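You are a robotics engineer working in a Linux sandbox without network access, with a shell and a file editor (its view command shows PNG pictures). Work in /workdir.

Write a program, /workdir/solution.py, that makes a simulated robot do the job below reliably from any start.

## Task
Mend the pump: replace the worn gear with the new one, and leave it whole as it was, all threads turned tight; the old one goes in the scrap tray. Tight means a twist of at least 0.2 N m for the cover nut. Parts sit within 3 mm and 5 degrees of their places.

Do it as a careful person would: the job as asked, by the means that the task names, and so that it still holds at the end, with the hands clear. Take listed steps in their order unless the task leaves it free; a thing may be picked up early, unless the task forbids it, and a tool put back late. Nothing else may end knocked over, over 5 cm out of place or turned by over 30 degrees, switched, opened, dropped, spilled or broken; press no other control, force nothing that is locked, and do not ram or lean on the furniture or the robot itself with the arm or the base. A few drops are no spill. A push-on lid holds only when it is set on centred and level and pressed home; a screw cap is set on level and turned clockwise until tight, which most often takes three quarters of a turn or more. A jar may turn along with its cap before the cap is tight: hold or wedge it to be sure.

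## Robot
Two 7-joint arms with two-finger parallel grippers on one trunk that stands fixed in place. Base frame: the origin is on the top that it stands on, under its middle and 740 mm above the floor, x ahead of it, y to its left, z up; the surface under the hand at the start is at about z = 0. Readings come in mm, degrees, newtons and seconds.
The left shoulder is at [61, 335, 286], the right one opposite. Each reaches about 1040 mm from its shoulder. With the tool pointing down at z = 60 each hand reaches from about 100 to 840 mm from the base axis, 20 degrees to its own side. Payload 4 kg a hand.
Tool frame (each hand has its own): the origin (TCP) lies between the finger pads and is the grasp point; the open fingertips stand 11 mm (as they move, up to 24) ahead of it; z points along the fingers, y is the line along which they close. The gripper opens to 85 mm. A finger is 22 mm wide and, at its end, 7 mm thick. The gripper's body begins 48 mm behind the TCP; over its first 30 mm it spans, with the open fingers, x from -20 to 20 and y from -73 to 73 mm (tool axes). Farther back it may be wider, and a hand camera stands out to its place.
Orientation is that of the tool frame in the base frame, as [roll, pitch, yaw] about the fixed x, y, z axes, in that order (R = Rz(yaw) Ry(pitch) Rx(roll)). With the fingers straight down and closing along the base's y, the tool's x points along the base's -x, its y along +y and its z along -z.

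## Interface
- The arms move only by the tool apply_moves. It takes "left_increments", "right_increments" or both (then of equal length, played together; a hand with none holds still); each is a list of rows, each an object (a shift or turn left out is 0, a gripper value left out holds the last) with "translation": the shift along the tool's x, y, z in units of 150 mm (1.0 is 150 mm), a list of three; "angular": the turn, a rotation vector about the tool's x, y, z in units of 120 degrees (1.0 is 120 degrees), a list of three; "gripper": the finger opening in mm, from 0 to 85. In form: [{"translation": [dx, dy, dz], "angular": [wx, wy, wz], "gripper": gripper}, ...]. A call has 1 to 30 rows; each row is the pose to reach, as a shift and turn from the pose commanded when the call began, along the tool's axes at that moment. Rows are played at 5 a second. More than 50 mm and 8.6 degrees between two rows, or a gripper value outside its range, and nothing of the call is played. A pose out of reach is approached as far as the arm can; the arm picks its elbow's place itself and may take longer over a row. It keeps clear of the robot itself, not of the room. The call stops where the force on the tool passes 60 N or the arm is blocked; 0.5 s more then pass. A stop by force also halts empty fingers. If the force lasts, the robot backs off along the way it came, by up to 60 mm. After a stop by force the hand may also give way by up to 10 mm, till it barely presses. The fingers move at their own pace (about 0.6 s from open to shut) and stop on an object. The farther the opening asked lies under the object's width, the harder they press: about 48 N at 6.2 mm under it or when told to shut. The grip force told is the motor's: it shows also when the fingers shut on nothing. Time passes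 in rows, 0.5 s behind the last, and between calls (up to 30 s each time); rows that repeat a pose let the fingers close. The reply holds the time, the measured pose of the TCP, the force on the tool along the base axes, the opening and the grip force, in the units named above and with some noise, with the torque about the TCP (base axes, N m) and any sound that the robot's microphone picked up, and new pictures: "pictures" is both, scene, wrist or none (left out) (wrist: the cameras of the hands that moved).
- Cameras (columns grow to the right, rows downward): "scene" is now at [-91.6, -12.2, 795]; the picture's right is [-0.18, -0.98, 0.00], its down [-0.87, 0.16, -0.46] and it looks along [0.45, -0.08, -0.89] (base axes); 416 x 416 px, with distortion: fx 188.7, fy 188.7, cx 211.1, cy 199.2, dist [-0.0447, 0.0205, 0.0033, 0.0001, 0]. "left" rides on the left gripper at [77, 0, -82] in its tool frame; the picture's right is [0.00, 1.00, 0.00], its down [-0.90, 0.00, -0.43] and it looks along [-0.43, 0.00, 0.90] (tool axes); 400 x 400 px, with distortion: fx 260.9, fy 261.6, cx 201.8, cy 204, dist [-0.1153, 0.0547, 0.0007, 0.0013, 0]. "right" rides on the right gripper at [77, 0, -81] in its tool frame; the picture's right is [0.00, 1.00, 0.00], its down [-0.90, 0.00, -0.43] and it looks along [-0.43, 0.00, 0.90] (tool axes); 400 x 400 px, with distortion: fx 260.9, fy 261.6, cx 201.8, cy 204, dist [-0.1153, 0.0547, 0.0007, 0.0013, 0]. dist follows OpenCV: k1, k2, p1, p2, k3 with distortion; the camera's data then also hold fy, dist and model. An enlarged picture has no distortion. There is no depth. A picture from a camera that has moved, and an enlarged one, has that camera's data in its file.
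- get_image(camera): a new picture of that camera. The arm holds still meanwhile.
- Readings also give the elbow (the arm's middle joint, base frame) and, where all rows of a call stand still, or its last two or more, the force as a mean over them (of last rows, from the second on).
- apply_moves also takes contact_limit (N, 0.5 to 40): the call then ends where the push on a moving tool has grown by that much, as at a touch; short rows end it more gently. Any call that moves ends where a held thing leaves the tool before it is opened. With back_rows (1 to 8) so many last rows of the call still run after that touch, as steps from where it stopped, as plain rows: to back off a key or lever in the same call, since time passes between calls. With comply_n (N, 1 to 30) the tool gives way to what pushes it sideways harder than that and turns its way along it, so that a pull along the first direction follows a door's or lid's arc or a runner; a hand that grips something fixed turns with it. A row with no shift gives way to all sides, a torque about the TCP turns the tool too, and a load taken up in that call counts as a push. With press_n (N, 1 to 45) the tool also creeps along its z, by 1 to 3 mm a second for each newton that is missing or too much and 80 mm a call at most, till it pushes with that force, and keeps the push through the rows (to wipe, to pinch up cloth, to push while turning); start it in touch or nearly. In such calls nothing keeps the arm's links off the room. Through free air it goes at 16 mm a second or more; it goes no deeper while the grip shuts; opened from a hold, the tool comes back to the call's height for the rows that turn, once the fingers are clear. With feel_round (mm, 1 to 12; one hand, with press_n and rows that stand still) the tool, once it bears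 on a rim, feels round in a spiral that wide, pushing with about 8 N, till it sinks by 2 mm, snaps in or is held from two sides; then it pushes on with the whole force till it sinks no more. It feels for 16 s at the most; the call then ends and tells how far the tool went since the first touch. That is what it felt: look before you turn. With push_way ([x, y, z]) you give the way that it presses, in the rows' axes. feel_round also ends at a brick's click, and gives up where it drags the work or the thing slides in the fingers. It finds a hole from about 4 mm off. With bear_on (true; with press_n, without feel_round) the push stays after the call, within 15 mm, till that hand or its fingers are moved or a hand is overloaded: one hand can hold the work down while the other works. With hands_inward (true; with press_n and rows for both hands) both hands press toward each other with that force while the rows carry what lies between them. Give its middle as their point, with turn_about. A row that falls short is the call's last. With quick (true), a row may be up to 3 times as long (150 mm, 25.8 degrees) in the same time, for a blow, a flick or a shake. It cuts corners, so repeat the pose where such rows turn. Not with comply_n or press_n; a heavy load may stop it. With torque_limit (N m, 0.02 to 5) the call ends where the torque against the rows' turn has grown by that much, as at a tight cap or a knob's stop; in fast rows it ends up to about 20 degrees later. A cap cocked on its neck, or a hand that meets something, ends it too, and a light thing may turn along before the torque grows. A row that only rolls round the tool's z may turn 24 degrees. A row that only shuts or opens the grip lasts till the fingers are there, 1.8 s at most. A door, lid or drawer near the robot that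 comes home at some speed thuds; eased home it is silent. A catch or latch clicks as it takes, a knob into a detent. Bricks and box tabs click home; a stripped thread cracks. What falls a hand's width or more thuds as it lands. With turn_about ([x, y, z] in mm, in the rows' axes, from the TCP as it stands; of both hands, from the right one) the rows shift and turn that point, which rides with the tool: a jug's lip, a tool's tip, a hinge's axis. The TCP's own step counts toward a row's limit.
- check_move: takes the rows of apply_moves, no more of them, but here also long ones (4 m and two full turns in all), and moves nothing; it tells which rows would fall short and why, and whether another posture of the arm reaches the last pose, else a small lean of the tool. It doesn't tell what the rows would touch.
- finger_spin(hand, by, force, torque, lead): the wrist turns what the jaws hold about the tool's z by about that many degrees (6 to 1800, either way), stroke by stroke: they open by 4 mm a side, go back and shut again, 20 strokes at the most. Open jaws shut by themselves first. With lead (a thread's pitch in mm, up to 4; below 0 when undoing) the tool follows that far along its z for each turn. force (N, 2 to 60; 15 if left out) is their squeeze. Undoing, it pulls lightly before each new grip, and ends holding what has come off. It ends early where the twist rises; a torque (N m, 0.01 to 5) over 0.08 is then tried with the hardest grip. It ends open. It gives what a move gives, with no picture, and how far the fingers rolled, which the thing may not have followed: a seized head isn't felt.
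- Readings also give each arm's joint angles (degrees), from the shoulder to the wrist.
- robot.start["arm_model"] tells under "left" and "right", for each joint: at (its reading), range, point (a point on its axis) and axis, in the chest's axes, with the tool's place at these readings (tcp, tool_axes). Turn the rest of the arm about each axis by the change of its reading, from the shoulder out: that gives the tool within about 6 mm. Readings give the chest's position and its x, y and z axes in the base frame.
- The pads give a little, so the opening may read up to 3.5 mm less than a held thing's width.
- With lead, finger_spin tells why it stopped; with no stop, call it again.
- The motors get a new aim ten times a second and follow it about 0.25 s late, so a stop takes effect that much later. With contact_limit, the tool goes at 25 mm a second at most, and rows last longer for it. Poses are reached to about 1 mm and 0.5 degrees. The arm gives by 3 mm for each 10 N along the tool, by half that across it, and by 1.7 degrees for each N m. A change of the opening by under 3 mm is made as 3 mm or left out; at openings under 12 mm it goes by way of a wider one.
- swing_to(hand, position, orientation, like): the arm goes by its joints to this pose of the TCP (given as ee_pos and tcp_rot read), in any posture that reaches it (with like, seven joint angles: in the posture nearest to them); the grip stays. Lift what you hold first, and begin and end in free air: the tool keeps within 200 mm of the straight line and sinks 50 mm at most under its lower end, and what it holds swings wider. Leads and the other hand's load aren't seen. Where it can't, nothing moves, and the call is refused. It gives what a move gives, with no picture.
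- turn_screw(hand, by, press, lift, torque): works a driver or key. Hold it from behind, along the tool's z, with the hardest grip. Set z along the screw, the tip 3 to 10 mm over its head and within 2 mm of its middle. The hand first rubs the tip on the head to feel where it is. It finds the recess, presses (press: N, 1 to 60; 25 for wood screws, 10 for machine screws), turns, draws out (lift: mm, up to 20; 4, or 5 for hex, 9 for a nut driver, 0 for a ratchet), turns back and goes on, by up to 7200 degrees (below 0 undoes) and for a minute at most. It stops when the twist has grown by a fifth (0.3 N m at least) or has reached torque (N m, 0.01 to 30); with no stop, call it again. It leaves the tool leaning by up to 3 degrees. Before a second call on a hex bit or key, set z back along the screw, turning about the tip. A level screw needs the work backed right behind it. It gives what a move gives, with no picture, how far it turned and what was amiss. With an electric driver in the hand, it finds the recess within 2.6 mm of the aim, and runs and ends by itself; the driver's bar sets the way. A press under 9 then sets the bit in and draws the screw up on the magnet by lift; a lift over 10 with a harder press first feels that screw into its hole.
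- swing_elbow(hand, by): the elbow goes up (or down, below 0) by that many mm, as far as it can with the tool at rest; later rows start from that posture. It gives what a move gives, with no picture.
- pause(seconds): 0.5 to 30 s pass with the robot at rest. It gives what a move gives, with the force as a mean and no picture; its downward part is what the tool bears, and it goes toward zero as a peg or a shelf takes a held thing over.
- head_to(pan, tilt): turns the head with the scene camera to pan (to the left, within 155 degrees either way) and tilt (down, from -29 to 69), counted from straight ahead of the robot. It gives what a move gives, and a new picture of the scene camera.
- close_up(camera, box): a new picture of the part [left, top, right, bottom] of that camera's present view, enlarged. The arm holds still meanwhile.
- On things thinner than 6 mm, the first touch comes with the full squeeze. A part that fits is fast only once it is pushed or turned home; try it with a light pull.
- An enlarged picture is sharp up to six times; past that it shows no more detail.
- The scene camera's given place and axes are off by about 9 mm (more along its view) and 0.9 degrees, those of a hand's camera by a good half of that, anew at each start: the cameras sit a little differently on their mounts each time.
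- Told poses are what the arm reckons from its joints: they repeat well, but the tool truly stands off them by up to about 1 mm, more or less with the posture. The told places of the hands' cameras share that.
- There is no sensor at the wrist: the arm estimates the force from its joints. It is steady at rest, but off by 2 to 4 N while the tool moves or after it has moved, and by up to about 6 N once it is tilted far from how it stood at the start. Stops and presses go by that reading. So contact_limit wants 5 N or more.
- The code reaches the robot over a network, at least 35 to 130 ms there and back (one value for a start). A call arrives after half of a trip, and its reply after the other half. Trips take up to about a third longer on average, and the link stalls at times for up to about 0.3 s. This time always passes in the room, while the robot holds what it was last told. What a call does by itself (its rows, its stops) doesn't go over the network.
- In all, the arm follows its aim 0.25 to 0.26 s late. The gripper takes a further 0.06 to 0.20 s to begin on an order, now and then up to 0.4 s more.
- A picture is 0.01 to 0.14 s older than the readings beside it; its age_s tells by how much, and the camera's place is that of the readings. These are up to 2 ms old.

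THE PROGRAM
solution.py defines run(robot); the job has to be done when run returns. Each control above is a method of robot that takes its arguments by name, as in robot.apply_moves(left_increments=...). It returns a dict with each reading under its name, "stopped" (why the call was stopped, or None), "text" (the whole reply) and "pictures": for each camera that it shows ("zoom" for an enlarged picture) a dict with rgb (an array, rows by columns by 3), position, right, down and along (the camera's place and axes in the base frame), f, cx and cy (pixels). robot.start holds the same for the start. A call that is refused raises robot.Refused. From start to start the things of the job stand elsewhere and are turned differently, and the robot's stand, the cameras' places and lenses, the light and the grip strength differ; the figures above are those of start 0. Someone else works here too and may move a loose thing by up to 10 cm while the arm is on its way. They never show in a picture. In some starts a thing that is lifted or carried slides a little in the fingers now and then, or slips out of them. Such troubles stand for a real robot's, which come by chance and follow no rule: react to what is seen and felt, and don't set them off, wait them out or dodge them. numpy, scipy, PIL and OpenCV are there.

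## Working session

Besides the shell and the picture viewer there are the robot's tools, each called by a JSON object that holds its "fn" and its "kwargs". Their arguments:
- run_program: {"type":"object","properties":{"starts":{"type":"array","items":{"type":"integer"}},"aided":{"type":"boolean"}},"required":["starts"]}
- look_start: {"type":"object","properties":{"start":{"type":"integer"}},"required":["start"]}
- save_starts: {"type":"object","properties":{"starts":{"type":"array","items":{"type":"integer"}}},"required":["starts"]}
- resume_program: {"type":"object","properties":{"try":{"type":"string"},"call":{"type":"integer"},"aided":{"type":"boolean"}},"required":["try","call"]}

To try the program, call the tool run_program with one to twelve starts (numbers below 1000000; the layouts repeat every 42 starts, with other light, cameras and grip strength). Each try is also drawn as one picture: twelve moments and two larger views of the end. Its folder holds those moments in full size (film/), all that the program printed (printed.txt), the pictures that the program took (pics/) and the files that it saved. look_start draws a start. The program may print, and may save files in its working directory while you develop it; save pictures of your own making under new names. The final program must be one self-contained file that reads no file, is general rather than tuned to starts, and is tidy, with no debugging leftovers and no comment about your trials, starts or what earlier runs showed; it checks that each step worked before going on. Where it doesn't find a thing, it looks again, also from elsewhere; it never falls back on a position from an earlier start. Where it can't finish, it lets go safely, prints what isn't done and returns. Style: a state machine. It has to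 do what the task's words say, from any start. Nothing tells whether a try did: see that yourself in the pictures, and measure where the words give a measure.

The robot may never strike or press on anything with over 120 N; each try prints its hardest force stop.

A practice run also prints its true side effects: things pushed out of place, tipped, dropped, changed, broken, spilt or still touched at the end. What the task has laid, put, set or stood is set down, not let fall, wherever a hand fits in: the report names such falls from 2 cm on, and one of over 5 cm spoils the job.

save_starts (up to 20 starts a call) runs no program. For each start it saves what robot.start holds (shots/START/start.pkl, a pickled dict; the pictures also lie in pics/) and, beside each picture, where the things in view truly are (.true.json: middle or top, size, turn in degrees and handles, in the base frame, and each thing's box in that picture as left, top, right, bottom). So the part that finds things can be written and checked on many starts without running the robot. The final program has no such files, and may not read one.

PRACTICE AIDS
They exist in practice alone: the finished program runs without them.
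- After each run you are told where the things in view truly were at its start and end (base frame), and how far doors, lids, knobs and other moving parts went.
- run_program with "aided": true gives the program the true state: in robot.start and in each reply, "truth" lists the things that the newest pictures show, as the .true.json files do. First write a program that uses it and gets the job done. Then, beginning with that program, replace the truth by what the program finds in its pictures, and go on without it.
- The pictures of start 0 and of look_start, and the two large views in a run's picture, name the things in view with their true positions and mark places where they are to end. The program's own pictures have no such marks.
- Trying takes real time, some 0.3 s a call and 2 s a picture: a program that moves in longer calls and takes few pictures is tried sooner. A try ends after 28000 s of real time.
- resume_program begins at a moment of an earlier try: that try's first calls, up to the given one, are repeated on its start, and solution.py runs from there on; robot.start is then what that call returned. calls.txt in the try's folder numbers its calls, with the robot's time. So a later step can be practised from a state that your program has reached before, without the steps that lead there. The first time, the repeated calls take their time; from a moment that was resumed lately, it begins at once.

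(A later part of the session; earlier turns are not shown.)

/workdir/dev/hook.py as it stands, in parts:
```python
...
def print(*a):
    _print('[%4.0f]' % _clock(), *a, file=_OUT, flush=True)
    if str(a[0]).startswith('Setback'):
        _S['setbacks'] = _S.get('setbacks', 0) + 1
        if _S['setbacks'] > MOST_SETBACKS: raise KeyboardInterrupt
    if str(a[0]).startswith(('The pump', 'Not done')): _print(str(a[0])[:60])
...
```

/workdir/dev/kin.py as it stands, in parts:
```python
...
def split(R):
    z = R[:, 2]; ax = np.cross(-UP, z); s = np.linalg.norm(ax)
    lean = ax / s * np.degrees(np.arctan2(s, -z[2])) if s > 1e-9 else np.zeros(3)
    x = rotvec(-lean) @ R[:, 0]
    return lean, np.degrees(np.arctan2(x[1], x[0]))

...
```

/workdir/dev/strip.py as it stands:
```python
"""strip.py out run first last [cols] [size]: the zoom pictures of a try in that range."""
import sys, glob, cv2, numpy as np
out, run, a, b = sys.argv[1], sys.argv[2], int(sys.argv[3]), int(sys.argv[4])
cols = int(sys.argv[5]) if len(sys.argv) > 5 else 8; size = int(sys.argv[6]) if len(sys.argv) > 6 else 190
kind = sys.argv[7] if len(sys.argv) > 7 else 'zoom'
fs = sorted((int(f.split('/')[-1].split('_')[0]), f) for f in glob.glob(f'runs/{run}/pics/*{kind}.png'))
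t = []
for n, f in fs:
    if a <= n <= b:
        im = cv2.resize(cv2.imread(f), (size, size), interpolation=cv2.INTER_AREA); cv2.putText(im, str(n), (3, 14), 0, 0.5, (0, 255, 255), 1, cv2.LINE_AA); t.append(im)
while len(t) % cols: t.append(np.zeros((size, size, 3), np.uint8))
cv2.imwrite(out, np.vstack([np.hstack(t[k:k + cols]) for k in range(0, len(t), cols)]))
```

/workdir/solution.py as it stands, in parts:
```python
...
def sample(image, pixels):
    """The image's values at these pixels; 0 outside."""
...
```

View /tmp/p.png

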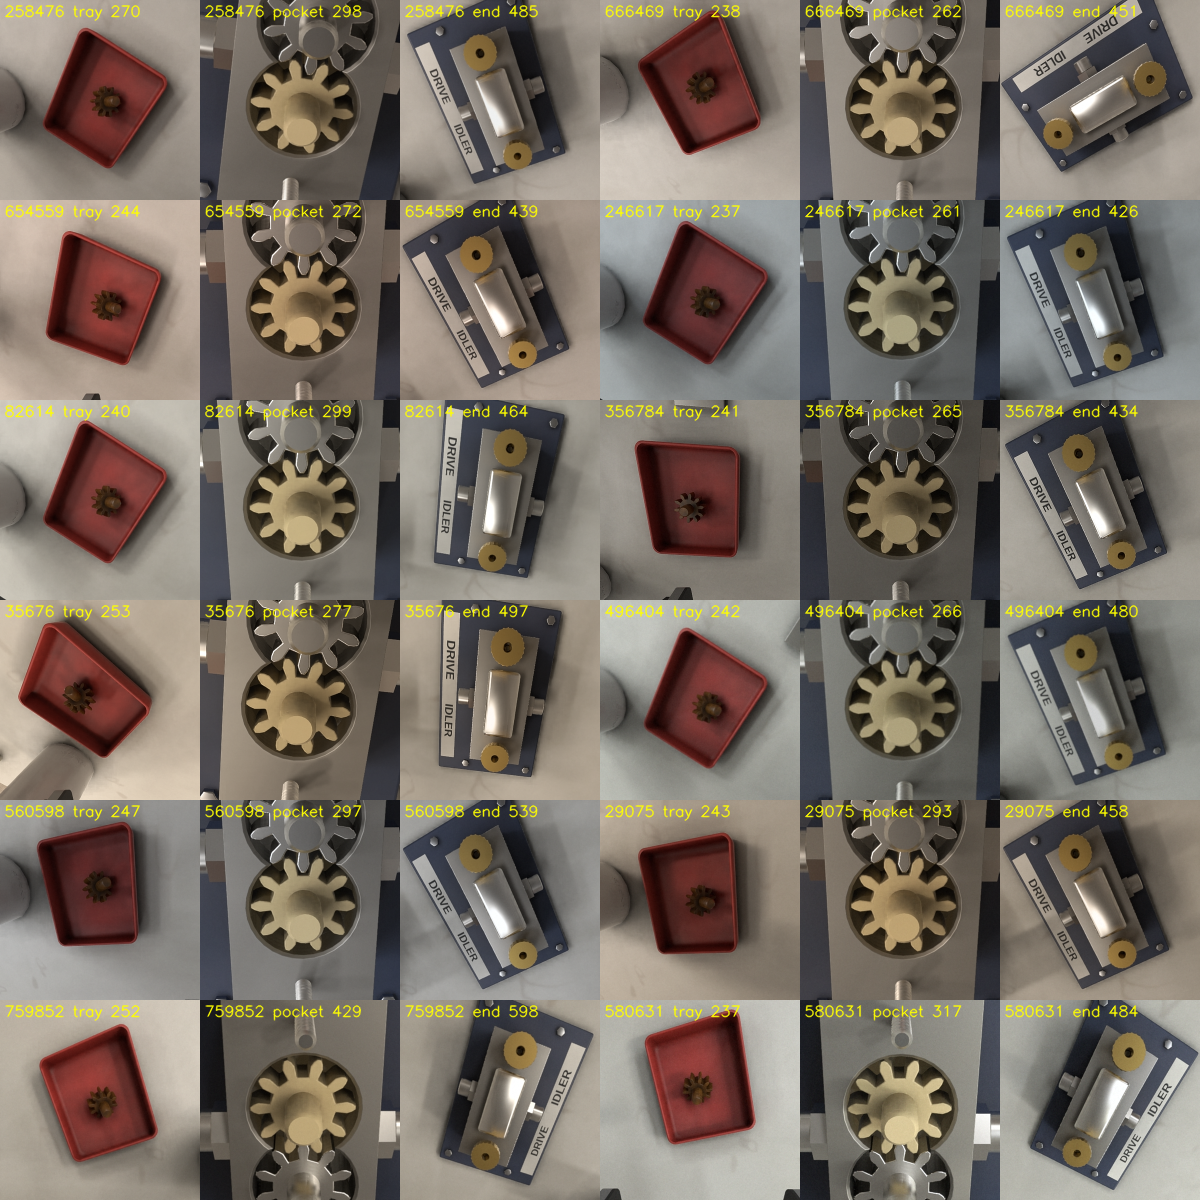

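{"fn": "run_program", "kwargs": {"starts": [508165,522154,800355,16689,627425,68503,253209,862595,274679,168022,342862,640329]}}

```text
start 508165: the program ran to its end; ended at 1003 s after 689 calls; force stops 0; side effects: none; picture: runs/052_start508165/film.png
truly, at the start (base frame, mm): new gear middle [248.0, -206.0, 22.0], turned -67.0 degrees; pump cover middle [510.0, -87.0, 62.0], turned 0.0 degrees; cover nut middle [464.0, -87.0, 73.0], turned 0.0 degrees; cover nut middle [556.0, -87.0, 73.0], turned 0.0 degrees; scrap tray top [850.0, -97.0, 4.0], turned 0.0 degrees; leaflet middle [587.0, 197.0, 133.0], turned -10.0 degrees; long roller middle [770.0, -327.0, 23.0], turned -8.0 degrees
truly, at the end (base frame, mm): pump cover middle [511.0, -87.0, 62.0], turned 0.0 degrees; cover nut middle [464.0, -87.0, 73.0], turned -176.0 degrees; cover nut middle [556.0, -87.0, 73.0], turned 112.0 degrees; worn gear middle [844.0, -94.0, 23.0], turned -27.0 degrees; scrap tray top [851.0, -97.0, 4.0], turned 0.0 degrees; leaflet middle [587.0, 199.0, 133.0], turned -10.0 degrees; gear holder middle [180.0, -122.0, 9.0], turned 0.0 degrees; long roller middle [770.0, -327.0, 23.0], turned -8.0 degrees
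Setback while undoing the cover nuts: the cover nut left the fingers.
Setback while putting the worn gear into the scrap tray: the worn gear left the fingers.
Setback while putting the cover on: the cover left the fingers.
Setback while putting the cover nuts on: the cover nut left the fingers.
Setback while putting the cover nuts on: no hand can take the cover nut.
Setback while putting the cover nuts on: no hand can take the cover nut.
The pump is mended.

start 522154: the program ran to its end; ended at 775 s after 507 calls; force stops 0; side effects: none; picture: runs/052_start522154/film.png
truly, at the start (base frame, mm): new gear middle [82.0, 230.0, 22.0], turned -52.0 degrees; pump cover middle [213.0, -110.0, 62.0], turned -90.0 degrees; cover nut middle [213.0, -64.0, 73.0], turned -90.0 degrees; cover nut middle [213.0, -156.0, 73.0], turned -90.0 degrees; leaflet middle [587.0, 7.0, 133.0], turned -88.0 degrees; scrap tray middle [203.0, -450.0, 15.0], turned -90.0 degrees
truly, at the end (base frame, mm): pump cover middle [214.0, -111.0, 62.0], turned -90.0 degrees; cover nut middle [213.0, -64.0, 73.0], turned 166.0 degrees; cover nut middle [213.0, -156.0, 73.0], turned 5.0 degrees; worn gear middle [202.0, -445.0, 23.0], turned -104.0 degrees; scrap tray top [203.0, -451.0, 4.0], turned -90.0 degrees; gear holder middle [178.0, 220.0, 9.0], turned -90.0 degrees; leaflet middle [587.0, 7.0, 133.0], turned -88.0 degrees
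Setback while putting the cover on: the cover left the fingers.
Setback while putting the cover nuts on: the cover nut is no longer where it was.
Setback while putting the cover nuts on: the cover nut is no longer where it was.
The pump is mended.

start 800355: the program ran to its end; ended at 705 s after 406 calls; force stops 0; side effects: none; picture: runs/052_start800355/film.png
truly, at the start (base frame, mm): new gear middle [311.0, 238.0, 22.0], turned -165.0 degrees; pump cover middle [213.0, 90.0, 62.0], turned -90.0 degrees; cover nut middle [213.0, 136.0, 73.0], turned -90.0 degrees; cover nut middle [213.0, 44.0, 73.0], turned -90.0 degrees; scrap tray top [203.0, -250.0, 4.0], turned -90.0 degrees; leaflet middle [574.0, 115.0, 133.0], turned -86.0 degrees; gear holder middle [178.0, 420.0, 9.0], turned -90.0 degrees; scrap tray middle [203.0, -250.0, 15.0], turned -90.0 degrees
truly, at the end (base frame, mm): new gear middle [213.0, 75.0, 47.0], turned 108.0 degrees; pump cover middle [213.0, 91.0, 62.0], turned -90.0 degrees; cover nut middle [213.0, 136.0, 73.0], turned 76.0 degrees; cover nut middle [213.0, 44.0, 73.0], turned 57.0 degrees; worn gear middle [214.0, -246.0, 23.0], turned -89.0 degrees; scrap tray top [203.0, -250.0, 4.0], turned -90.0 degrees; leaflet middle [574.0, 115.0, 133.0], turned -86.0 degrees; scrap tray middle [203.0, -250.0, 15.0], turned -90.0 degrees; long roller middle [-27.0, -170.0, 23.0], turned -98.0 degrees
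Setback while putting the cover on: the fingers shut at 0 mm, not at 28 mm.
The pump is mended.

start 16689: the program ran to its end; ended at 704 s after 392 calls; force stops 0; side effects: none; picture: runs/052_start16689/film.png
truly, at the start (base frame, mm): new gear middle [185.0, 362.0, 22.0], turned 163.0 degrees; pump cover middle [263.0, 140.0, 62.0], turned -90.0 degrees; cover nut middle [263.0, 186.0, 73.0], turned -90.0 degrees; cover nut middle [263.0, 94.0, 73.0], turned -90.0 degrees; scrap tray top [253.0, -200.0, 4.0], turned -90.0 degrees; leaflet middle [617.0, 140.0, 133.0], turned -82.0 degrees; gear holder middle [228.0, 470.0, 9.0], turned -90.0 degrees; scrap tray middle [253.0, -200.0, 15.0], turned -90.0 degrees
truly, at the end (base frame, mm): pump cover middle [263.0, 141.0, 62.0], turned -90.0 degrees; cover nut middle [263.0, 186.0, 73.0], turned 78.0 degrees; cover nut middle [263.0, 94.0, 73.0], turned 79.0 degrees; worn gear middle [250.0, -202.0, 26.0], turned -98.0 degrees; scrap tray top [253.0, -200.0, 4.0], turned -90.0 degrees; gear holder middle [228.0, 470.0, 9.0], turned -90.0 degrees; leaflet middle [617.0, 140.0, 133.0], turned -82.0 degrees; scrap tray middle [253.0, -200.0, 15.0], turned -90.0 degrees; long roller middle [23.0, -120.0, 23.0], turned -98.0 degrees
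The pump is mended.

start 627425: the program ran to its end; ended at 849 s after 534 calls; force stops 0; side effects: none; picture: runs/052_start627425/film.png
truly, at the start (base frame, mm): new gear middle [34.0, 209.0, 22.0], turned 43.0 degrees; pump cover middle [213.0, -210.0, 62.0], turned -90.0 degrees; cover nut middle [213.0, -164.0, 73.0], turned -90.0 degrees; cover nut middle [213.0, -256.0, 73.0], turned -90.0 degrees; scrap tray top [203.0, -550.0, 4.0], turned -90.0 degrees; leaflet middle [581.0, -236.0, 133.0], turned -78.0 degrees; scrap tray middle [203.0, -550.0, 15.0], turned -90.0 degrees
truly, at the end (base frame, mm): pump cover middle [213.0, -211.0, 62.0], turned -90.0 degrees; cover nut middle [213.0, -164.0, 73.0], turned -38.0 degrees; cover nut middle [213.0, -256.0, 73.0], turned 55.0 degrees; worn gear middle [203.0, -551.0, 23.0], turned -57.0 degrees; scrap tray top [203.0, -552.0, 4.0], turned -90.0 degrees; scrap tray middle [203.0, -552.0, 15.0], turned -90.0 degrees; gear holder middle [178.0, 120.0, 9.0], turned -90.0 degrees; long roller middle [-27.0, -470.0, 23.0], turned -98.0 degrees; leaflet middle [581.0, -236.0, 133.0], turned -78.0 degrees
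Setback while taking the cover off: the cover left the fingers.
Setback while putting the new gear in: the fingers shut at 0 mm, not at 12 mm.
Setback while putting the cover nuts on: the cover nut left the fingers.
The pump is mended.

start 68503: the program ran to its end; ended at 692 s after 421 calls; force stops 0; side effects: none; picture: runs/052_start68503/film.png
truly, at the start (base frame, mm): new gear middle [207.0, -137.0, 16.0], turned 61.0 degrees; pump cover middle [510.0, -87.0, 62.0], turned 0.0 degrees; cover nut middle [464.0, -87.0, 73.0], turned 0.0 degrees; cover nut middle [556.0, -87.0, 73.0], turned 0.0 degrees; scrap tray top [850.0, -97.0, 4.0], turned 0.0 degrees; gear holder middle [247.0, -208.0, 9.0], turned -34.0 degrees; leaflet middle [532.0, 300.0, 133.0], turned -3.0 degrees; long roller middle [770.0, -327.0, 23.0], turned -8.0 degrees
truly, at the end (base frame, mm): new gear middle [526.0, -87.0, 47.0], turned 126.0 degrees; pump cover middle [510.0, -87.0, 62.0], turned 0.0 degrees; cover nut middle [464.0, -87.0, 73.0], turned 140.0 degrees; cover nut middle [556.0, -87.0, 73.0], turned 106.0 degrees; worn gear middle [847.0, -94.0, 23.0], turned -5.0 degrees; scrap tray top [851.0, -96.0, 4.0], turned 0.0 degrees; leaflet middle [532.0, 300.0, 133.0], turned -3.0 degrees; gear holder middle [247.0, -208.0, 9.0], turned -34.0 degrees; long roller middle [770.0, -327.0, 23.0], turned -8.0 degrees
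The pump is mended.

start 253209: the program ran to its end; ended at 674 s after 400 calls; force stops 0; side effects: none; picture: runs/052_start253209/film.png
truly, at the start (base frame, mm): new gear middle [119.0, 116.0, 22.0], turned 9.0 degrees; pump cover middle [263.0, 90.0, 62.0], turned -90.0 degrees; cover nut middle [263.0, 136.0, 73.0], turned -90.0 degrees; cover nut middle [263.0, 44.0, 73.0], turned -90.0 degrees; scrap tray top [253.0, -250.0, 4.0], turned -90.0 degrees; leaflet middle [543.0, 67.0, 133.0], turned -91.0 degrees; scrap tray middle [253.0, -250.0, 15.0], turned -90.0 degrees; gear holder middle [228.0, 420.0, 9.0], turned -90.0 degrees
truly, at the end (base frame, mm): pump cover middle [264.0, 90.0, 62.0], turned -90.0 degrees; cover nut middle [263.0, 136.0, 73.0], turned 52.0 degrees; cover nut middle [263.0, 44.0, 73.0], turned 61.0 degrees; worn gear middle [263.0, -247.0, 23.0], turned -97.0 degrees; scrap tray top [253.0, -250.0, 4.0], turned -90.0 degrees; leaflet middle [543.0, 67.0, 133.0], turned -91.0 degrees; scrap tray middle [253.0, -250.0, 15.0], turned -90.0 degrees
The pump is mended.

start 862595: the program ran to its end; ended at 762 s after 486 calls; force stops 0; side effects: none; picture: runs/052_start862595/film.png
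truly, at the start (base frame, mm): new gear middle [203.0, 281.0, 16.0], turned 155.0 degrees; pump cover middle [263.0, 140.0, 62.0], turned -90.0 degrees; cover nut middle [263.0, 186.0, 73.0], turned -90.0 degrees; cover nut middle [263.0, 94.0, 73.0], turned -90.0 degrees; scrap tray top [253.0, -200.0, 4.0], turned -90.0 degrees; leaflet middle [575.0, 86.0, 133.0], turned -107.0 degrees; gear holder middle [228.0, 470.0, 9.0], turned -90.0 degrees; scrap tray middle [253.0, -200.0, 15.0], turned -90.0 degrees
truly, at the end (base frame, mm): pump cover middle [263.0, 141.0, 62.0], turned -90.0 degrees; cover nut middle [263.0, 186.0, 73.0], turned 76.0 degrees; cover nut middle [263.0, 94.0, 73.0], turned 77.0 degrees; worn gear middle [250.0, -199.0, 26.0], turned -97.0 degrees; scrap tray top [253.0, -200.0, 4.0], turned -90.0 degrees; leaflet middle [575.0, 86.0, 133.0], turned -107.0 degrees; gear holder middle [228.0, 470.0, 9.0], turned -90.0 degrees; scrap tray middle [253.0, -200.0, 15.0], turned -90.0 degrees; long roller middle [23.0, -120.0, 23.0], turned -98.0 degrees
The pump is mended.

start 274679: the program ran to its end; ended at 881 s after 530 calls; force stops 0; side effects: none; picture: runs/052_start274679/film.png
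truly, at the start (base frame, mm): new gear middle [203.0, 281.0, 16.0], turned 155.0 degrees; pump cover middle [263.0, 140.0, 62.0], turned -90.0 degrees; cover nut middle [263.0, 186.0, 73.0], turned -90.0 degrees; cover nut middle [263.0, 94.0, 73.0], turned -90.0 degrees; scrap tray top [253.0, -200.0, 4.0], turned -90.0 degrees; leaflet middle [575.0, 86.0, 133.0], turned -107.0 degrees; gear holder middle [228.0, 470.0, 9.0], turned -90.0 degrees; scrap tray middle [253.0, -200.0, 15.0], turned -90.0 degrees
truly, at the end (base frame, mm): pump cover middle [263.0, 140.0, 62.0], turned -90.0 degrees; cover nut middle [263.0, 186.0, 73.0], turned 58.0 degrees; cover nut middle [263.0, 94.0, 73.0], turned 68.0 degrees; worn gear middle [251.0, -202.0, 26.0], turned -98.0 degrees; scrap tray top [253.0, -200.0, 4.0], turned -90.0 degrees; leaflet middle [575.0, 86.0, 133.0], turned -107.0 degrees; scrap tray middle [253.0, -200.0, 15.0], turned -90.0 degrees; long roller middle [23.0, -120.0, 23.0], turned -98.0 degrees
The pump is mended.

start 168022: the program ran to its end; ended at 738 s after 449 calls; force stops 0; side effects: none; picture: runs/052_start168022/film.png
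truly, at the start (base frame, mm): new gear middle [61.0, 223.0, 22.0], turned -68.0 degrees; pump cover middle [213.0, -110.0, 62.0], turned -90.0 degrees; cover nut middle [213.0, -64.0, 73.0], turned -90.0 degrees; cover nut middle [213.0, -156.0, 73.0], turned -90.0 degrees; leaflet middle [495.0, -213.0, 133.0], turned -91.0 degrees; scrap tray middle [203.0, -450.0, 15.0], turned -90.0 degrees
truly, at the end (base frame, mm): pump cover middle [213.0, -109.0, 62.0], turned -90.0 degrees; cover nut middle [213.0, -64.0, 73.0], turned -171.0 degrees; cover nut middle [213.0, -156.0, 73.0], turned 119.0 degrees; worn gear middle [209.0, -458.0, 23.0], turned -158.0 degrees; scrap tray top [203.0, -450.0, 4.0], turned -90.0 degrees; leaflet middle [495.0, -213.0, 133.0], turned -91.0 degrees; scrap tray middle [203.0, -450.0, 15.0], turned -90.0 degrees
Setback while undoing the cover nuts: the cover nut does not come off.
Setback while putting the cover nuts on: the fingers shut at 0 mm, not at 26 mm.
Setback while putting the cover nuts on: no hand can take the cover nut.
The pump is mended.

start 342862: the program ran to its end; ended at 809 s after 507 calls; force stops 0; side effects: none; picture: runs/052_start342862/film.png
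truly, at the start (base frame, mm): new gear middle [212.0, 255.0, 22.0], turned -129.0 degrees; pump cover middle [213.0, 90.0, 62.0], turned -90.0 degrees; cover nut middle [213.0, 136.0, 73.0], turned -90.0 degrees; cover nut middle [213.0, 44.0, 73.0], turned -90.0 degrees; scrap tray top [203.0, -250.0, 4.0], turned -90.0 degrees; leaflet middle [564.0, 138.0, 133.0], turned -103.0 degrees; scrap tray middle [203.0, -250.0, 15.0], turned -90.0 degrees; gear holder middle [178.0, 420.0, 9.0], turned -90.0 degrees
truly, at the end (base frame, mm): pump cover middle [213.0, 90.0, 62.0], turned -90.0 degrees; cover nut middle [213.0, 136.0, 73.0], turned 44.0 degrees; cover nut middle [213.0, 44.0, 73.0], turned 34.0 degrees; worn gear middle [207.0, -234.0, 23.0], turned -105.0 degrees; scrap tray top [203.0, -250.0, 4.0], turned -90.0 degrees; leaflet middle [564.0, 138.0, 133.0], turned -103.0 degrees; scrap tray middle [203.0, -250.0, 15.0], turned -90.0 degrees; long roller middle [-27.0, -170.0, 23.0], turned -98.0 degrees
Setback while putting the cover nuts on: the fingers shut at 0 mm, not at 26 mm.
Setback while putting the cover nuts on: the cover nut left the fingers.
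The pump is mended.

start 640329: the program ran to its end; ended at 947 s after 590 calls; force stops 0; side effects: none; picture: runs/052_start640329/film.png
truly, at the start (base frame, mm): new gear middle [77.0, -212.0, 22.0], turned -35.0 degrees; pump cover middle [510.0, -87.0, 62.0], turned 0.0 degrees; cover nut middle [464.0, -87.0, 73.0], turned 0.0 degrees; cover nut middle [556.0, -87.0, 73.0], turned 0.0 degrees; scrap tray top [850.0, -97.0, 4.0], turned 0.0 degrees; leaflet middle [415.0, 249.0, 133.0], turned -11.0 degrees; long roller middle [770.0, -327.0, 23.0], turned -8.0 degrees
truly, at the end (base frame, mm): pump cover middle [511.0, -87.0, 62.0], turned 0.0 degrees; cover nut middle [464.0, -87.0, 73.0], turned -159.0 degrees; cover nut middle [556.0, -87.0, 73.0], turned 90.0 degrees; worn gear middle [844.0, -98.0, 23.0], turned -7.0 degrees; scrap tray top [852.0, -97.0, 4.0], turned 0.0 degrees; leaflet middle [415.0, 249.0, 133.0], turned -11.0 degrees; long roller middle [770.0, -327.0, 23.0], turned -8.0 degrees; scrap tray middle [852.0, -97.0, 15.0], turned 0.0 degrees
Setback while laying the cover nuts aside: the cover nut left the fingers.
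Setback while putting the cover on: the fingers shut at 0 mm, not at 28 mm.
Setback while putting the cover nuts on: the cover nut left the fingers.
Setback while putting the cover nuts on: the cover nut is no longer where it was.
The pump is mended.
```

```bash
cd /workdir; python dev/proof.py /tmp/p.png 052 508165:510,-87,0,851,-97 522154:213,-110,-90,203,-451 800355:213,90,-90,203,-250 16689:263,140,-90,253,-200 627425:213,-210,-90,203,-551 68503:510,-87,0,851,-97 253209:263,90,-90,253,-250 862595:263,140,-90,253,-200 274679:263,140,-90,253,-200 168022:213,-110,-90,203,-450 342862:213,90,-90,203,-250 640329:510,-87,0,852,-97; grep -n pause runs/052_start508165/calls.txt | tr '\n' ' '; echo; grep -n pause runs/052_start168022/calls.txt | tr '\n' ' '; python dev/strip.py /tmp/s.png 052_start508165 420 700 10 150
```

```text
84:84 156.9 s pause 85:85 158.0 s pause 216:216 362.3 s pause 217:217 363.4 s pause 312:312 455.8 s pause 313:313 456.9 s pause 383:383 539.6 s pause 384:384 540.7 s pause 406:406 568.3 s pause 407:407 569.4 s pause 426:426 591.0 s pause 427:427 592.1 s pause 
79:79 157.8 s pause 80:80 158.8 s pause 257:257 403.8 s pause 258:258 404.9 s pause 278:278 422.1 s pause 279:279 423.2 s pause 
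```

View /tmp/p.png

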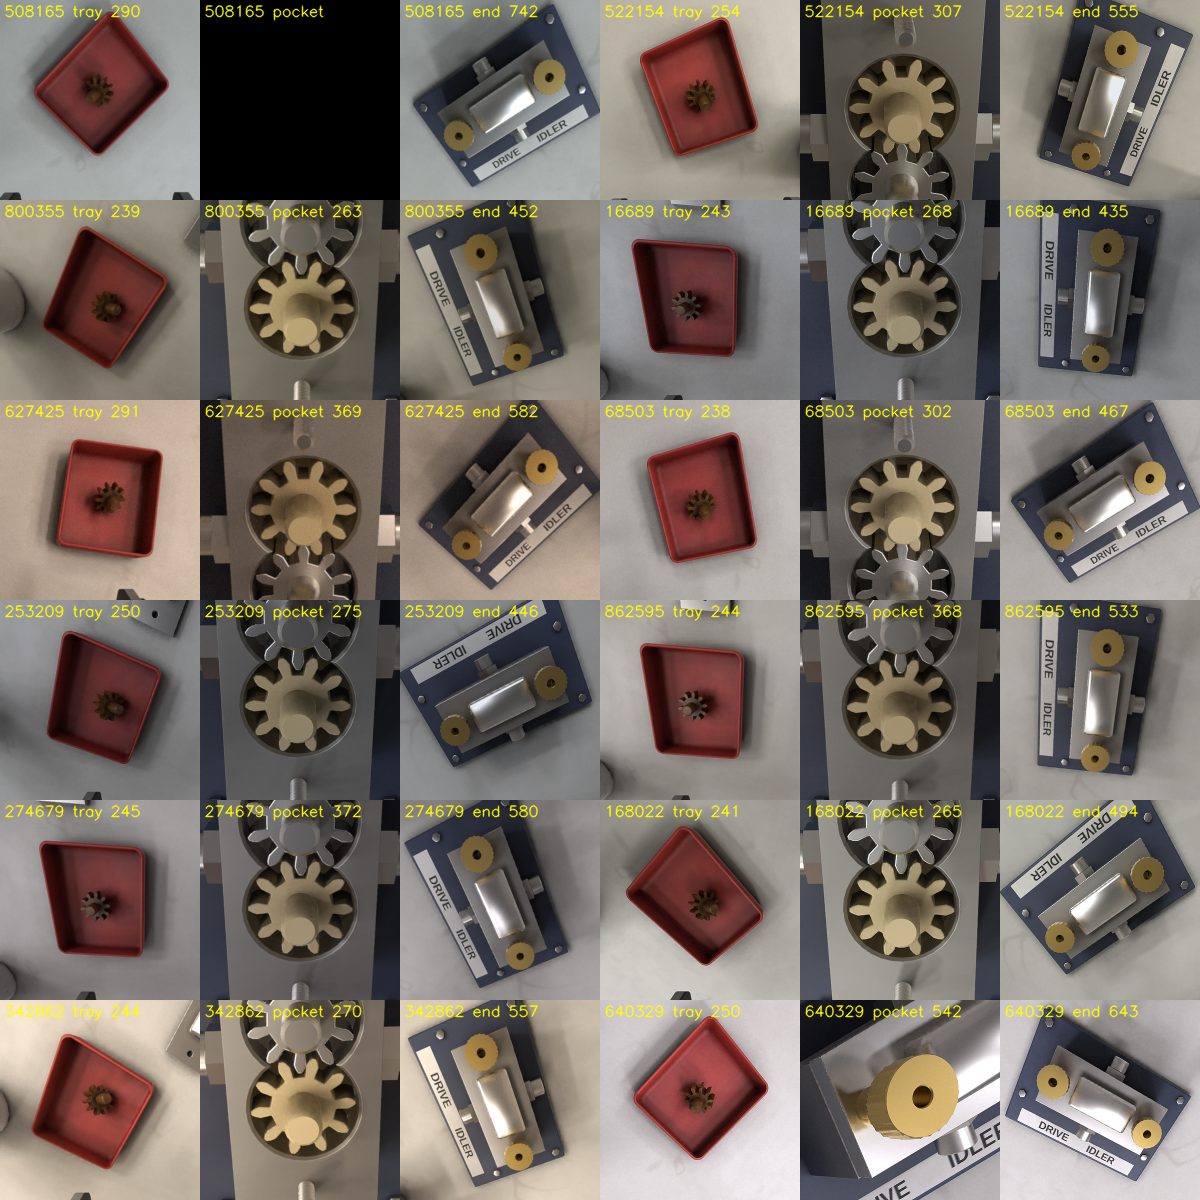

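View /tmp/s.png

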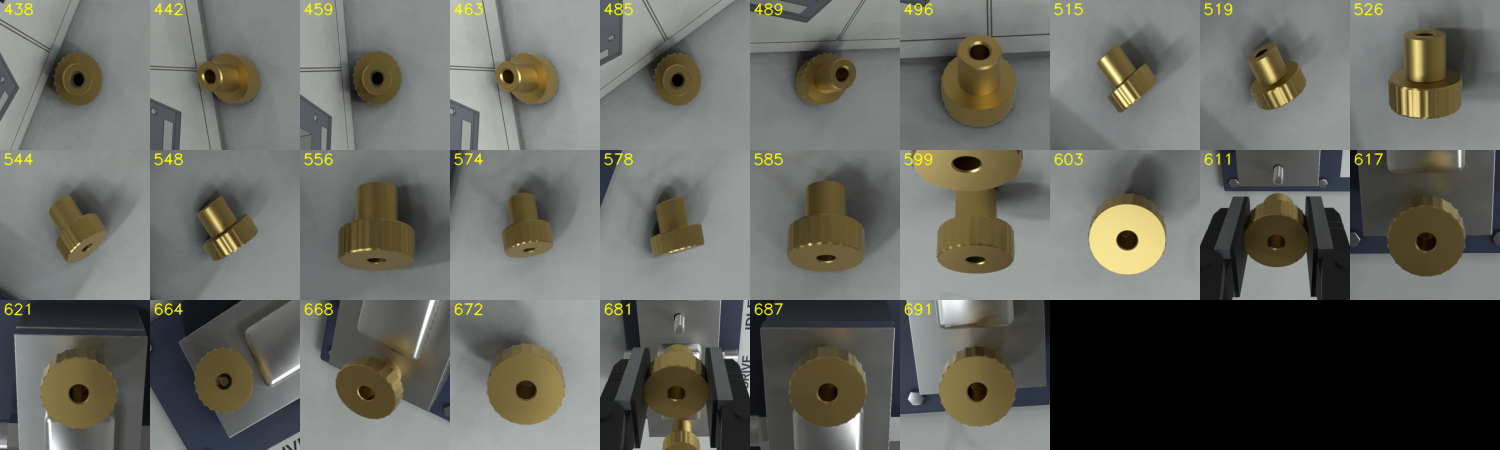

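```bash
cd /workdir; python dev/strip.py /tmp/a.png 052_start508165 291 400 10 150; python dev/strip.py /tmp/b.png 052_start640329 251 370 10 150; python -c "
import cv2,numpy as np
cv2.imwrite('/tmp/s.png',np.vstack([cv2.imread('/tmp/a.png'),np.full((8,1500,3),255,np.uint8),cv2.imread('/tmp/b.png')]))"; sed -n 60,84p runs/052_start168022/calls.txt | tr '\n' ';'
```

```text
60 108.7 s apply_moves;61 113.2 s apply_moves;62 118.2 s apply_moves;63 119.4 s apply_moves;64 123.7 s apply_moves;65 130.6 s apply_moves;66 132.3 s apply_moves;67 136.7 s apply_moves;68 137.9 s apply_moves;69 138.9 s apply_moves;70 144.0 s apply_moves;71 145.2 s apply_moves;72 149.5 s apply_moves;73 150.7 s apply_moves;74 151.7 s apply_moves;75 152.9 s apply_moves;76 153.7 s apply_moves;77 155.4 s apply_moves;78 156.7 s apply_moves;79 157.8 s pause;80 158.8 s pause;81 160.7 s apply_moves;82 161.5 s apply_moves;83 162.1 s check_move;84 164.9 s apply_moves;
```

View /tmp/s.png

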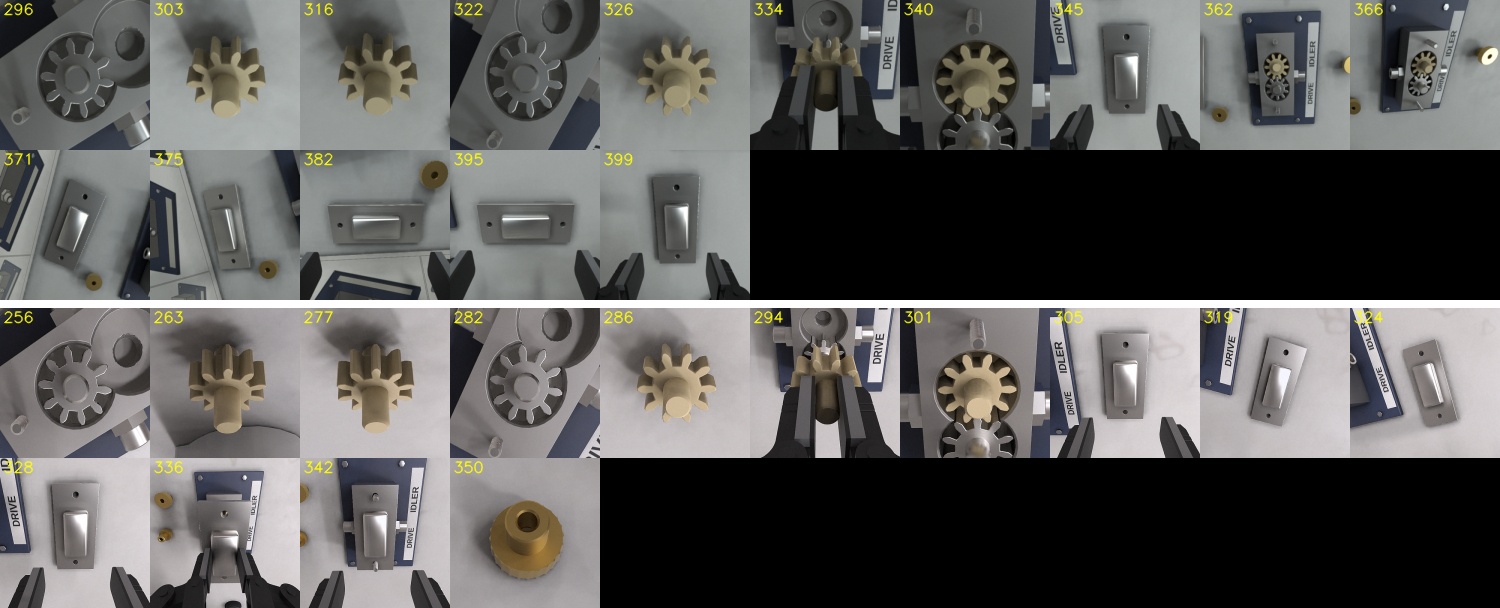

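```bash
cd /workdir; python - <<'E'
import glob,random
ran={int(d.split('start')[1]) for d in glob.glob('runs/*_start*')}
cur={int(d.split('start')[1])%42 for d in glob.glob('runs/05[12]_start*')}
left=[l for l in range(42) if l not in cur]; print(len(left),left)
random.seed(77); order=left+random.sample(range(42),36-len(left)); out=[]
for l in order:
    while True:
        s=random.randrange(100,23800)*42+l
        if s not in ran and s not in out: out.append(s); break
for k in range(0,36,12): print(out[k:k+12])
E
cmp solution.py /tmp/final_051.py
```

```text
19 [2, 4, 5, 9, 12, 14, 17, 19, 20, 21, 25, 26, 27, 28, 32, 34, 37, 38, 40]
[267374, 702370, 538949, 255873, 460416, 446642, 165623, 124171, 762488, 362523, 739099, 650564]
[286299, 314692, 268034, 103144, 115621, 279632, 963772, 775042, 606500, 823506, 973449, 745665]
[109207, 141600, 977748, 296054, 456801, 124950, 134847, 798134, 638977, 113384, 744609, 150743]
```

{"fn": "run_program", "kwargs": {"starts": [267374,702370,538949,255873,460416,446642,165623,124171,762488,362523,739099,650564]}}

```text
start 267374: the program ran to its end; ended at 679 s after 389 calls; force stops 0; side effects: none; picture: runs/053_start267374/film.png
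truly, at the start (base frame, mm): new gear middle [281.0, 280.0, 22.0], turned 129.0 degrees; pump cover middle [213.0, 90.0, 62.0], turned -90.0 degrees; cover nut middle [213.0, 136.0, 73.0], turned -90.0 degrees; cover nut middle [213.0, 44.0, 73.0], turned -90.0 degrees; scrap tray top [203.0, -250.0, 4.0], turned -90.0 degrees; leaflet middle [566.0, 207.0, 133.0], turned -98.0 degrees; gear holder middle [178.0, 420.0, 9.0], turned -90.0 degrees; scrap tray middle [203.0, -250.0, 15.0], turned -90.0 degrees
truly, at the end (base frame, mm): pump cover middle [213.0, 91.0, 62.0], turned -90.0 degrees; cover nut middle [213.0, 136.0, 73.0], turned 46.0 degrees; cover nut middle [213.0, 44.0, 73.0], turned 75.0 degrees; worn gear middle [205.0, -239.0, 23.0], turned -101.0 degrees; scrap tray top [203.0, -250.0, 4.0], turned -90.0 degrees; leaflet middle [566.0, 207.0, 133.0], turned -98.0 degrees; scrap tray middle [203.0, -250.0, 15.0], turned -90.0 degrees; long roller middle [-27.0, -170.0, 23.0], turned -98.0 degrees
The pump is mended.

start 702370: the program ran to its end; ended at 712 s after 416 calls; force stops 0; side effects: none; picture: runs/053_start702370/film.png
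truly, at the start (base frame, mm): new gear middle [267.0, 284.0, 22.0], turned -166.0 degrees; pump cover middle [213.0, -10.0, 62.0], turned -90.0 degrees; cover nut middle [213.0, 36.0, 73.0], turned -90.0 degrees; cover nut middle [213.0, -56.0, 73.0], turned -90.0 degrees; scrap tray top [203.0, -350.0, 4.0], turned -90.0 degrees; leaflet middle [598.0, -112.0, 133.0], turned -87.0 degrees; scrap tray middle [203.0, -350.0, 15.0], turned -90.0 degrees; gear holder middle [178.0, 320.0, 9.0], turned -90.0 degrees
truly, at the end (base frame, mm): new gear middle [213.0, -25.0, 47.0], turned 180.0 degrees; pump cover middle [213.0, -10.0, 62.0], turned -90.0 degrees; cover nut middle [213.0, 36.0, 73.0], turned 52.0 degrees; cover nut middle [213.0, -56.0, 73.0], turned 78.0 degrees; worn gear middle [209.0, -340.0, 23.0], turned -135.0 degrees; scrap tray top [203.0, -350.0, 4.0], turned -90.0 degrees; long roller middle [-27.0, -270.0, 23.0], turned -98.0 degrees; scrap tray middle [203.0, -350.0, 15.0], turned -90.0 degrees
Setback while putting the cover on: the fingers shut at 0 mm, not at 28 mm.
The pump is mended.

start 538949: the program ran to its end; ended at 922 s after 574 calls; force stops 0; side effects: none; picture: runs/053_start538949/film.png
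truly, at the start (base frame, mm): new gear middle [96.0, -200.0, 22.0], turned -29.0 degrees; pump cover middle [510.0, -87.0, 62.0], turned 0.0 degrees; cover nut middle [464.0, -87.0, 73.0], turned 0.0 degrees; cover nut middle [556.0, -87.0, 73.0], turned 0.0 degrees; scrap tray top [850.0, -97.0, 4.0], turned 0.0 degrees; leaflet middle [463.0, 214.0, 133.0], turned -1.0 degrees; long roller middle [770.0, -327.0, 23.0], turned -8.0 degrees
truly, at the end (base frame, mm): pump cover middle [511.0, -87.0, 62.0], turned 0.0 degrees; cover nut middle [464.0, -87.0, 73.0], turned 142.0 degrees; cover nut middle [556.0, -87.0, 73.0], turned 45.0 degrees; scrap tray top [852.0, -97.0, 4.0], turned 0.0 degrees; leaflet middle [463.0, 214.0, 133.0], turned -1.0 degrees; gear holder middle [180.0, -122.0, 9.0], turned 0.0 degrees
Setback while undoing the cover nuts: the cover nut left the fingers.
Setback while undoing the cover nuts: the cover nut left the fingers.
Setback while putting the cover nuts on: the cover nut left the fingers.
The pump is mended.

start 255873: the program ran to its end; ended at 676 s after 411 calls; force stops 0; side effects: none; picture: runs/053_start255873/film.png
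truly, at the start (base frame, mm): new gear middle [338.0, -258.0, 22.0], turned 179.0 degrees; pump cover middle [510.0, -87.0, 62.0], turned 0.0 degrees; cover nut middle [464.0, -87.0, 73.0], turned 0.0 degrees; cover nut middle [556.0, -87.0, 73.0], turned 0.0 degrees; scrap tray top [850.0, -97.0, 4.0], turned 0.0 degrees; leaflet middle [528.0, 173.0, 133.0], turned -8.0 degrees; long roller middle [770.0, -327.0, 23.0], turned -8.0 degrees; gear holder middle [180.0, -122.0, 9.0], turned 0.0 degrees
truly, at the end (base frame, mm): new gear middle [525.0, -87.0, 47.0], turned -126.0 degrees; pump cover middle [510.0, -87.0, 62.0], turned 0.0 degrees; cover nut middle [464.0, -87.0, 73.0], turned 156.0 degrees; cover nut middle [556.0, -87.0, 73.0], turned 141.0 degrees; worn gear middle [832.0, -91.0, 23.0], turned 16.0 degrees; scrap tray top [851.0, -97.0, 4.0], turned 0.0 degrees; leaflet middle [528.0, 173.0, 133.0], turned -8.0 degrees; gear holder middle [180.0, -122.0, 9.0], turned 0.0 degrees; long roller middle [770.0, -327.0, 23.0], turned -8.0 degrees
Setback while putting the new gear in: the fingers shut at 0 mm, not at 12 mm.
The pump is mended.

start 460416: the program ran to its end; ended at 725 s after 409 calls; force stops 0; side effects: none; picture: runs/053_start460416/film.png
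truly, at the start (base frame, mm): new gear middle [115.0, 159.0, 22.0], turned 58.0 degrees; pump cover middle [263.0, 140.0, 62.0], turned -90.0 degrees; cover nut middle [263.0, 186.0, 73.0], turned -90.0 degrees; cover nut middle [263.0, 94.0, 73.0], turned -90.0 degrees; scrap tray top [253.0, -200.0, 4.0], turned -90.0 degrees; leaflet middle [533.0, 181.0, 133.0], turned -107.0 degrees; gear holder middle [228.0, 470.0, 9.0], turned -90.0 degrees; scrap tray middle [253.0, -200.0, 15.0], turned -90.0 degrees
truly, at the end (base frame, mm): pump cover middle [263.0, 140.0, 62.0], turned -90.0 degrees; cover nut middle [263.0, 186.0, 73.0], turned 46.0 degrees; cover nut middle [263.0, 94.0, 73.0], turned -16.0 degrees; worn gear middle [250.0, -201.0, 26.0], turned -98.0 degrees; scrap tray top [253.0, -200.0, 4.0], turned -90.0 degrees; leaflet middle [533.0, 181.0, 133.0], turned -107.0 degrees; gear holder middle [228.0, 470.0, 9.0], turned -90.0 degrees; scrap tray middle [253.0, -200.0, 15.0], turned -90.0 degrees; long roller middle [23.0, -120.0, 23.0], turned -98.0 degrees
Setback while taking the cover off: the cover left the fingers.
The pump is mended.

start 446642: the program ran to its end; ended at 688 s after 396 calls; force stops 0; side effects: none; picture: runs/053_start446642/film.png
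truly, at the start (base frame, mm): new gear middle [244.0, 324.0, 22.0], turned 156.0 degrees; pump cover middle [263.0, 90.0, 62.0], turned -90.0 degrees; cover nut middle [263.0, 136.0, 73.0], turned -90.0 degrees; cover nut middle [263.0, 44.0, 73.0], turned -90.0 degrees; scrap tray top [253.0, -250.0, 4.0], turned -90.0 degrees; leaflet middle [559.0, 190.0, 133.0], turned -101.0 degrees; gear holder middle [228.0, 420.0, 9.0], turned -90.0 degrees; scrap tray middle [253.0, -250.0, 15.0], turned -90.0 degrees
truly, at the end (base frame, mm): new gear middle [263.0, 75.0, 47.0], turned 72.0 degrees; pump cover middle [263.0, 90.0, 62.0], turned -90.0 degrees; cover nut middle [263.0, 136.0, 73.0], turned 54.0 degrees; cover nut middle [263.0, 44.0, 73.0], turned 82.0 degrees; worn gear middle [262.0, -246.0, 23.0], turned -102.0 degrees; scrap tray top [253.0, -250.0, 4.0], turned -90.0 degrees; leaflet middle [559.0, 190.0, 133.0], turned -101.0 degrees; long roller middle [23.0, -170.0, 23.0], turned -98.0 degrees; scrap tray middle [253.0, -250.0, 15.0], turned -90.0 degrees
The pump is mended.

start 165623: the program ran to its end; ended at 670 s after 391 calls; force stops 0; side effects: none; picture: runs/053_start165623/film.png
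truly, at the start (base frame, mm): new gear middle [86.0, 191.0, 22.0], turned 75.0 degrees; pump cover middle [213.0, 40.0, 62.0], turned -90.0 degrees; cover nut middle [213.0, 86.0, 73.0], turned -90.0 degrees; cover nut middle [213.0, -6.0, 73.0], turned -90.0 degrees; scrap tray top [203.0, -300.0, 4.0], turned -90.0 degrees; leaflet middle [567.0, 127.0, 133.0], turned -90.0 degrees; gear holder middle [178.0, 370.0, 9.0], turned -90.0 degrees; scrap tray middle [203.0, -300.0, 15.0], turned -90.0 degrees
truly, at the end (base frame, mm): pump cover middle [213.0, 40.0, 62.0], turned -90.0 degrees; cover nut middle [213.0, 86.0, 73.0], turned 80.0 degrees; cover nut middle [213.0, -6.0, 73.0], turned 51.0 degrees; worn gear middle [206.0, -291.0, 23.0], turned -117.0 degrees; scrap tray top [203.0, -300.0, 4.0], turned -90.0 degrees; leaflet middle [567.0, 127.0, 133.0], turned -90.0 degrees; scrap tray middle [203.0, -300.0, 15.0], turned -90.0 degrees; long roller middle [-27.0, -220.0, 23.0], turned -98.0 degrees
Setback while taking the cover off: the cover does not come off.
The pump is mended.

start 124171: the program ran to its end; ended at 711 s after 412 calls; force stops 0; side effects: none; picture: runs/053_start124171/film.png
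truly, at the start (base frame, mm): new gear middle [234.0, -189.0, 22.0], turned -165.0 degrees; pump cover middle [510.0, -87.0, 62.0], turned 0.0 degrees; cover nut middle [464.0, -87.0, 73.0], turned 0.0 degrees; cover nut middle [556.0, -87.0, 73.0], turned 0.0 degrees; scrap tray top [850.0, -97.0, 4.0], turned 0.0 degrees; leaflet middle [543.0, 254.0, 133.0], turned 6.0 degrees; long roller middle [770.0, -327.0, 23.0], turned -8.0 degrees; gear holder middle [180.0, -122.0, 9.0], turned 0.0 degrees
truly, at the end (base frame, mm): pump cover middle [510.0, -87.0, 62.0], turned 0.0 degrees; cover nut middle [464.0, -87.0, 73.0], turned 138.0 degrees; cover nut middle [556.0, -87.0, 73.0], turned 122.0 degrees; worn gear middle [842.0, -91.0, 23.0], turned 15.0 degrees; scrap tray top [852.0, -97.0, 4.0], turned 0.0 degrees; leaflet middle [543.0, 254.0, 133.0], turned 6.0 degrees; gear holder middle [180.0, -122.0, 9.0], turned 0.0 degrees; long roller middle [770.0, -327.0, 23.0], turned -8.0 degrees
The pump is mended.

start 762488: the program ran to its end; ended at 677 s after 392 calls; force stops 0; side effects: none; picture: runs/053_start762488/film.png
truly, at the start (base frame, mm): new gear middle [184.0, 139.0, 22.0], turned -109.0 degrees; pump cover middle [213.0, -10.0, 62.0], turned -90.0 degrees; cover nut middle [213.0, 36.0, 73.0], turned -90.0 degrees; cover nut middle [213.0, -56.0, 73.0], turned -90.0 degrees; scrap tray top [203.0, -350.0, 4.0], turned -90.0 degrees; leaflet middle [565.0, 26.0, 133.0], turned -82.0 degrees; scrap tray middle [203.0, -350.0, 15.0], turned -90.0 degrees
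truly, at the end (base frame, mm): pump cover middle [213.0, -9.0, 62.0], turned -90.0 degrees; cover nut middle [213.0, 36.0, 73.0], turned 54.0 degrees; cover nut middle [213.0, -56.0, 73.0], turned 0.0 degrees; worn gear middle [208.0, -344.0, 23.0], turned -135.0 degrees; scrap tray top [203.0, -350.0, 4.0], turned -90.0 degrees; long roller middle [-27.0, -270.0, 23.0], turned -98.0 degrees; scrap tray middle [203.0, -350.0, 15.0], turned -90.0 degrees; leaflet middle [565.0, 26.0, 133.0], turned -82.0 degrees
The pump is mended.

start 362523: the program ran to its end; ended at 683 s after 430 calls; force stops 0; side effects: none; picture: runs/053_start362523/film.png
truly, at the start (base frame, mm): new gear middle [325.0, 342.0, 22.0], turned -24.0 degrees; pump cover middle [213.0, -10.0, 62.0], turned -90.0 degrees; cover nut middle [213.0, 36.0, 73.0], turned -90.0 degrees; cover nut middle [213.0, -56.0, 73.0], turned -90.0 degrees; scrap tray top [203.0, -350.0, 4.0], turned -90.0 degrees; leaflet middle [572.0, -91.0, 133.0], turned -101.0 degrees; scrap tray middle [203.0, -350.0, 15.0], turned -90.0 degrees; gear holder middle [178.0, 320.0, 9.0], turned -90.0 degrees
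truly, at the end (base frame, mm): new gear middle [213.0, -25.0, 47.0], turned -36.0 degrees; pump cover middle [213.0, -10.0, 62.0], turned -91.0 degrees; cover nut middle [213.0, 36.0, 73.0], turned 101.0 degrees; cover nut middle [213.0, -56.0, 73.0], turned -149.0 degrees; worn gear middle [209.0, -343.0, 23.0], turned -139.0 degrees; scrap tray top [203.0, -350.0, 4.0], turned -90.0 degrees; long roller middle [-27.0, -270.0, 23.0], turned -98.0 degrees; scrap tray middle [203.0, -350.0, 15.0], turned -90.0 degrees; leaflet middle [572.0, -91.0, 133.0], turned -101.0 degrees
Setback while putting the cover nuts on: the fingers shut at 0 mm, not at 26 mm.
The pump is mended.

start 739099: the program ran to its end; ended at 713 s after 417 calls; force stops 0; side effects: none; picture: runs/053_start739099/film.png
truly, at the start (base frame, mm): new gear middle [96.0, 185.0, 22.0], turned -136.0 degrees; pump cover middle [263.0, 140.0, 62.0], turned -90.0 degrees; cover nut middle [263.0, 186.0, 73.0], turned -90.0 degrees; cover nut middle [263.0, 94.0, 73.0], turned -90.0 degrees; scrap tray top [253.0, -200.0, 4.0], turned -90.0 degrees; leaflet middle [625.0, 263.0, 133.0], turned -83.0 degrees; gear holder middle [228.0, 470.0, 9.0], turned -90.0 degrees; scrap tray middle [253.0, -200.0, 15.0], turned -90.0 degrees
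truly, at the end (base frame, mm): pump cover middle [264.0, 140.0, 62.0], turned -90.0 degrees; cover nut middle [263.0, 186.0, 73.0], turned 75.0 degrees; cover nut middle [263.0, 94.0, 73.0], turned 54.0 degrees; worn gear middle [250.0, -200.0, 26.0], turned -93.0 degrees; scrap tray top [253.0, -200.0, 4.0], turned -90.0 degrees; leaflet middle [625.0, 263.0, 133.0], turned -83.0 degrees; scrap tray middle [253.0, -200.0, 15.0], turned -90.0 degrees; long roller middle [23.0, -120.0, 23.0], turned -98.0 degrees
Setback while putting the worn gear into the scrap tray: the worn gear left the fingers.
The pump is mended.

start 650564: the program ran to its end; ended at 722 s after 436 calls; force stops 0; side effects: none; picture: runs/053_start650564/film.png
truly, at the start (base frame, mm): pump cover middle [213.0, -10.0, 62.0], turned -90.0 degrees; cover nut middle [213.0, 36.0, 73.0], turned -90.0 degrees; cover nut middle [213.0, -56.0, 73.0], turned -90.0 degrees; scrap tray top [203.0, -350.0, 4.0], turned -90.0 degrees; leaflet middle [477.0, 18.0, 133.0], turned -82.0 degrees; gear holder middle [178.0, 320.0, 9.0], turned -90.0 degrees; scrap tray middle [203.0, -350.0, 15.0], turned -90.0 degrees
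truly, at the end (base frame, mm): pump cover middle [213.0, -9.0, 62.0], turned -90.0 degrees; cover nut middle [213.0, 36.0, 73.0], turned 53.0 degrees; cover nut middle [213.0, -56.0, 73.0], turned 54.0 degrees; worn gear middle [208.0, -344.0, 23.0], turned -139.0 degrees; scrap tray top [203.0, -350.0, 4.0], turned -90.0 degrees; leaflet middle [477.0, 18.0, 133.0], turned -82.0 degrees; long roller middle [-27.0, -270.0, 23.0], turned -98.0 degrees; scrap tray middle [203.0, -350.0, 15.0], turned -90.0 degrees; gear holder middle [178.0, 320.0, 9.0], turned -90.0 degrees
The pump is mended.
```

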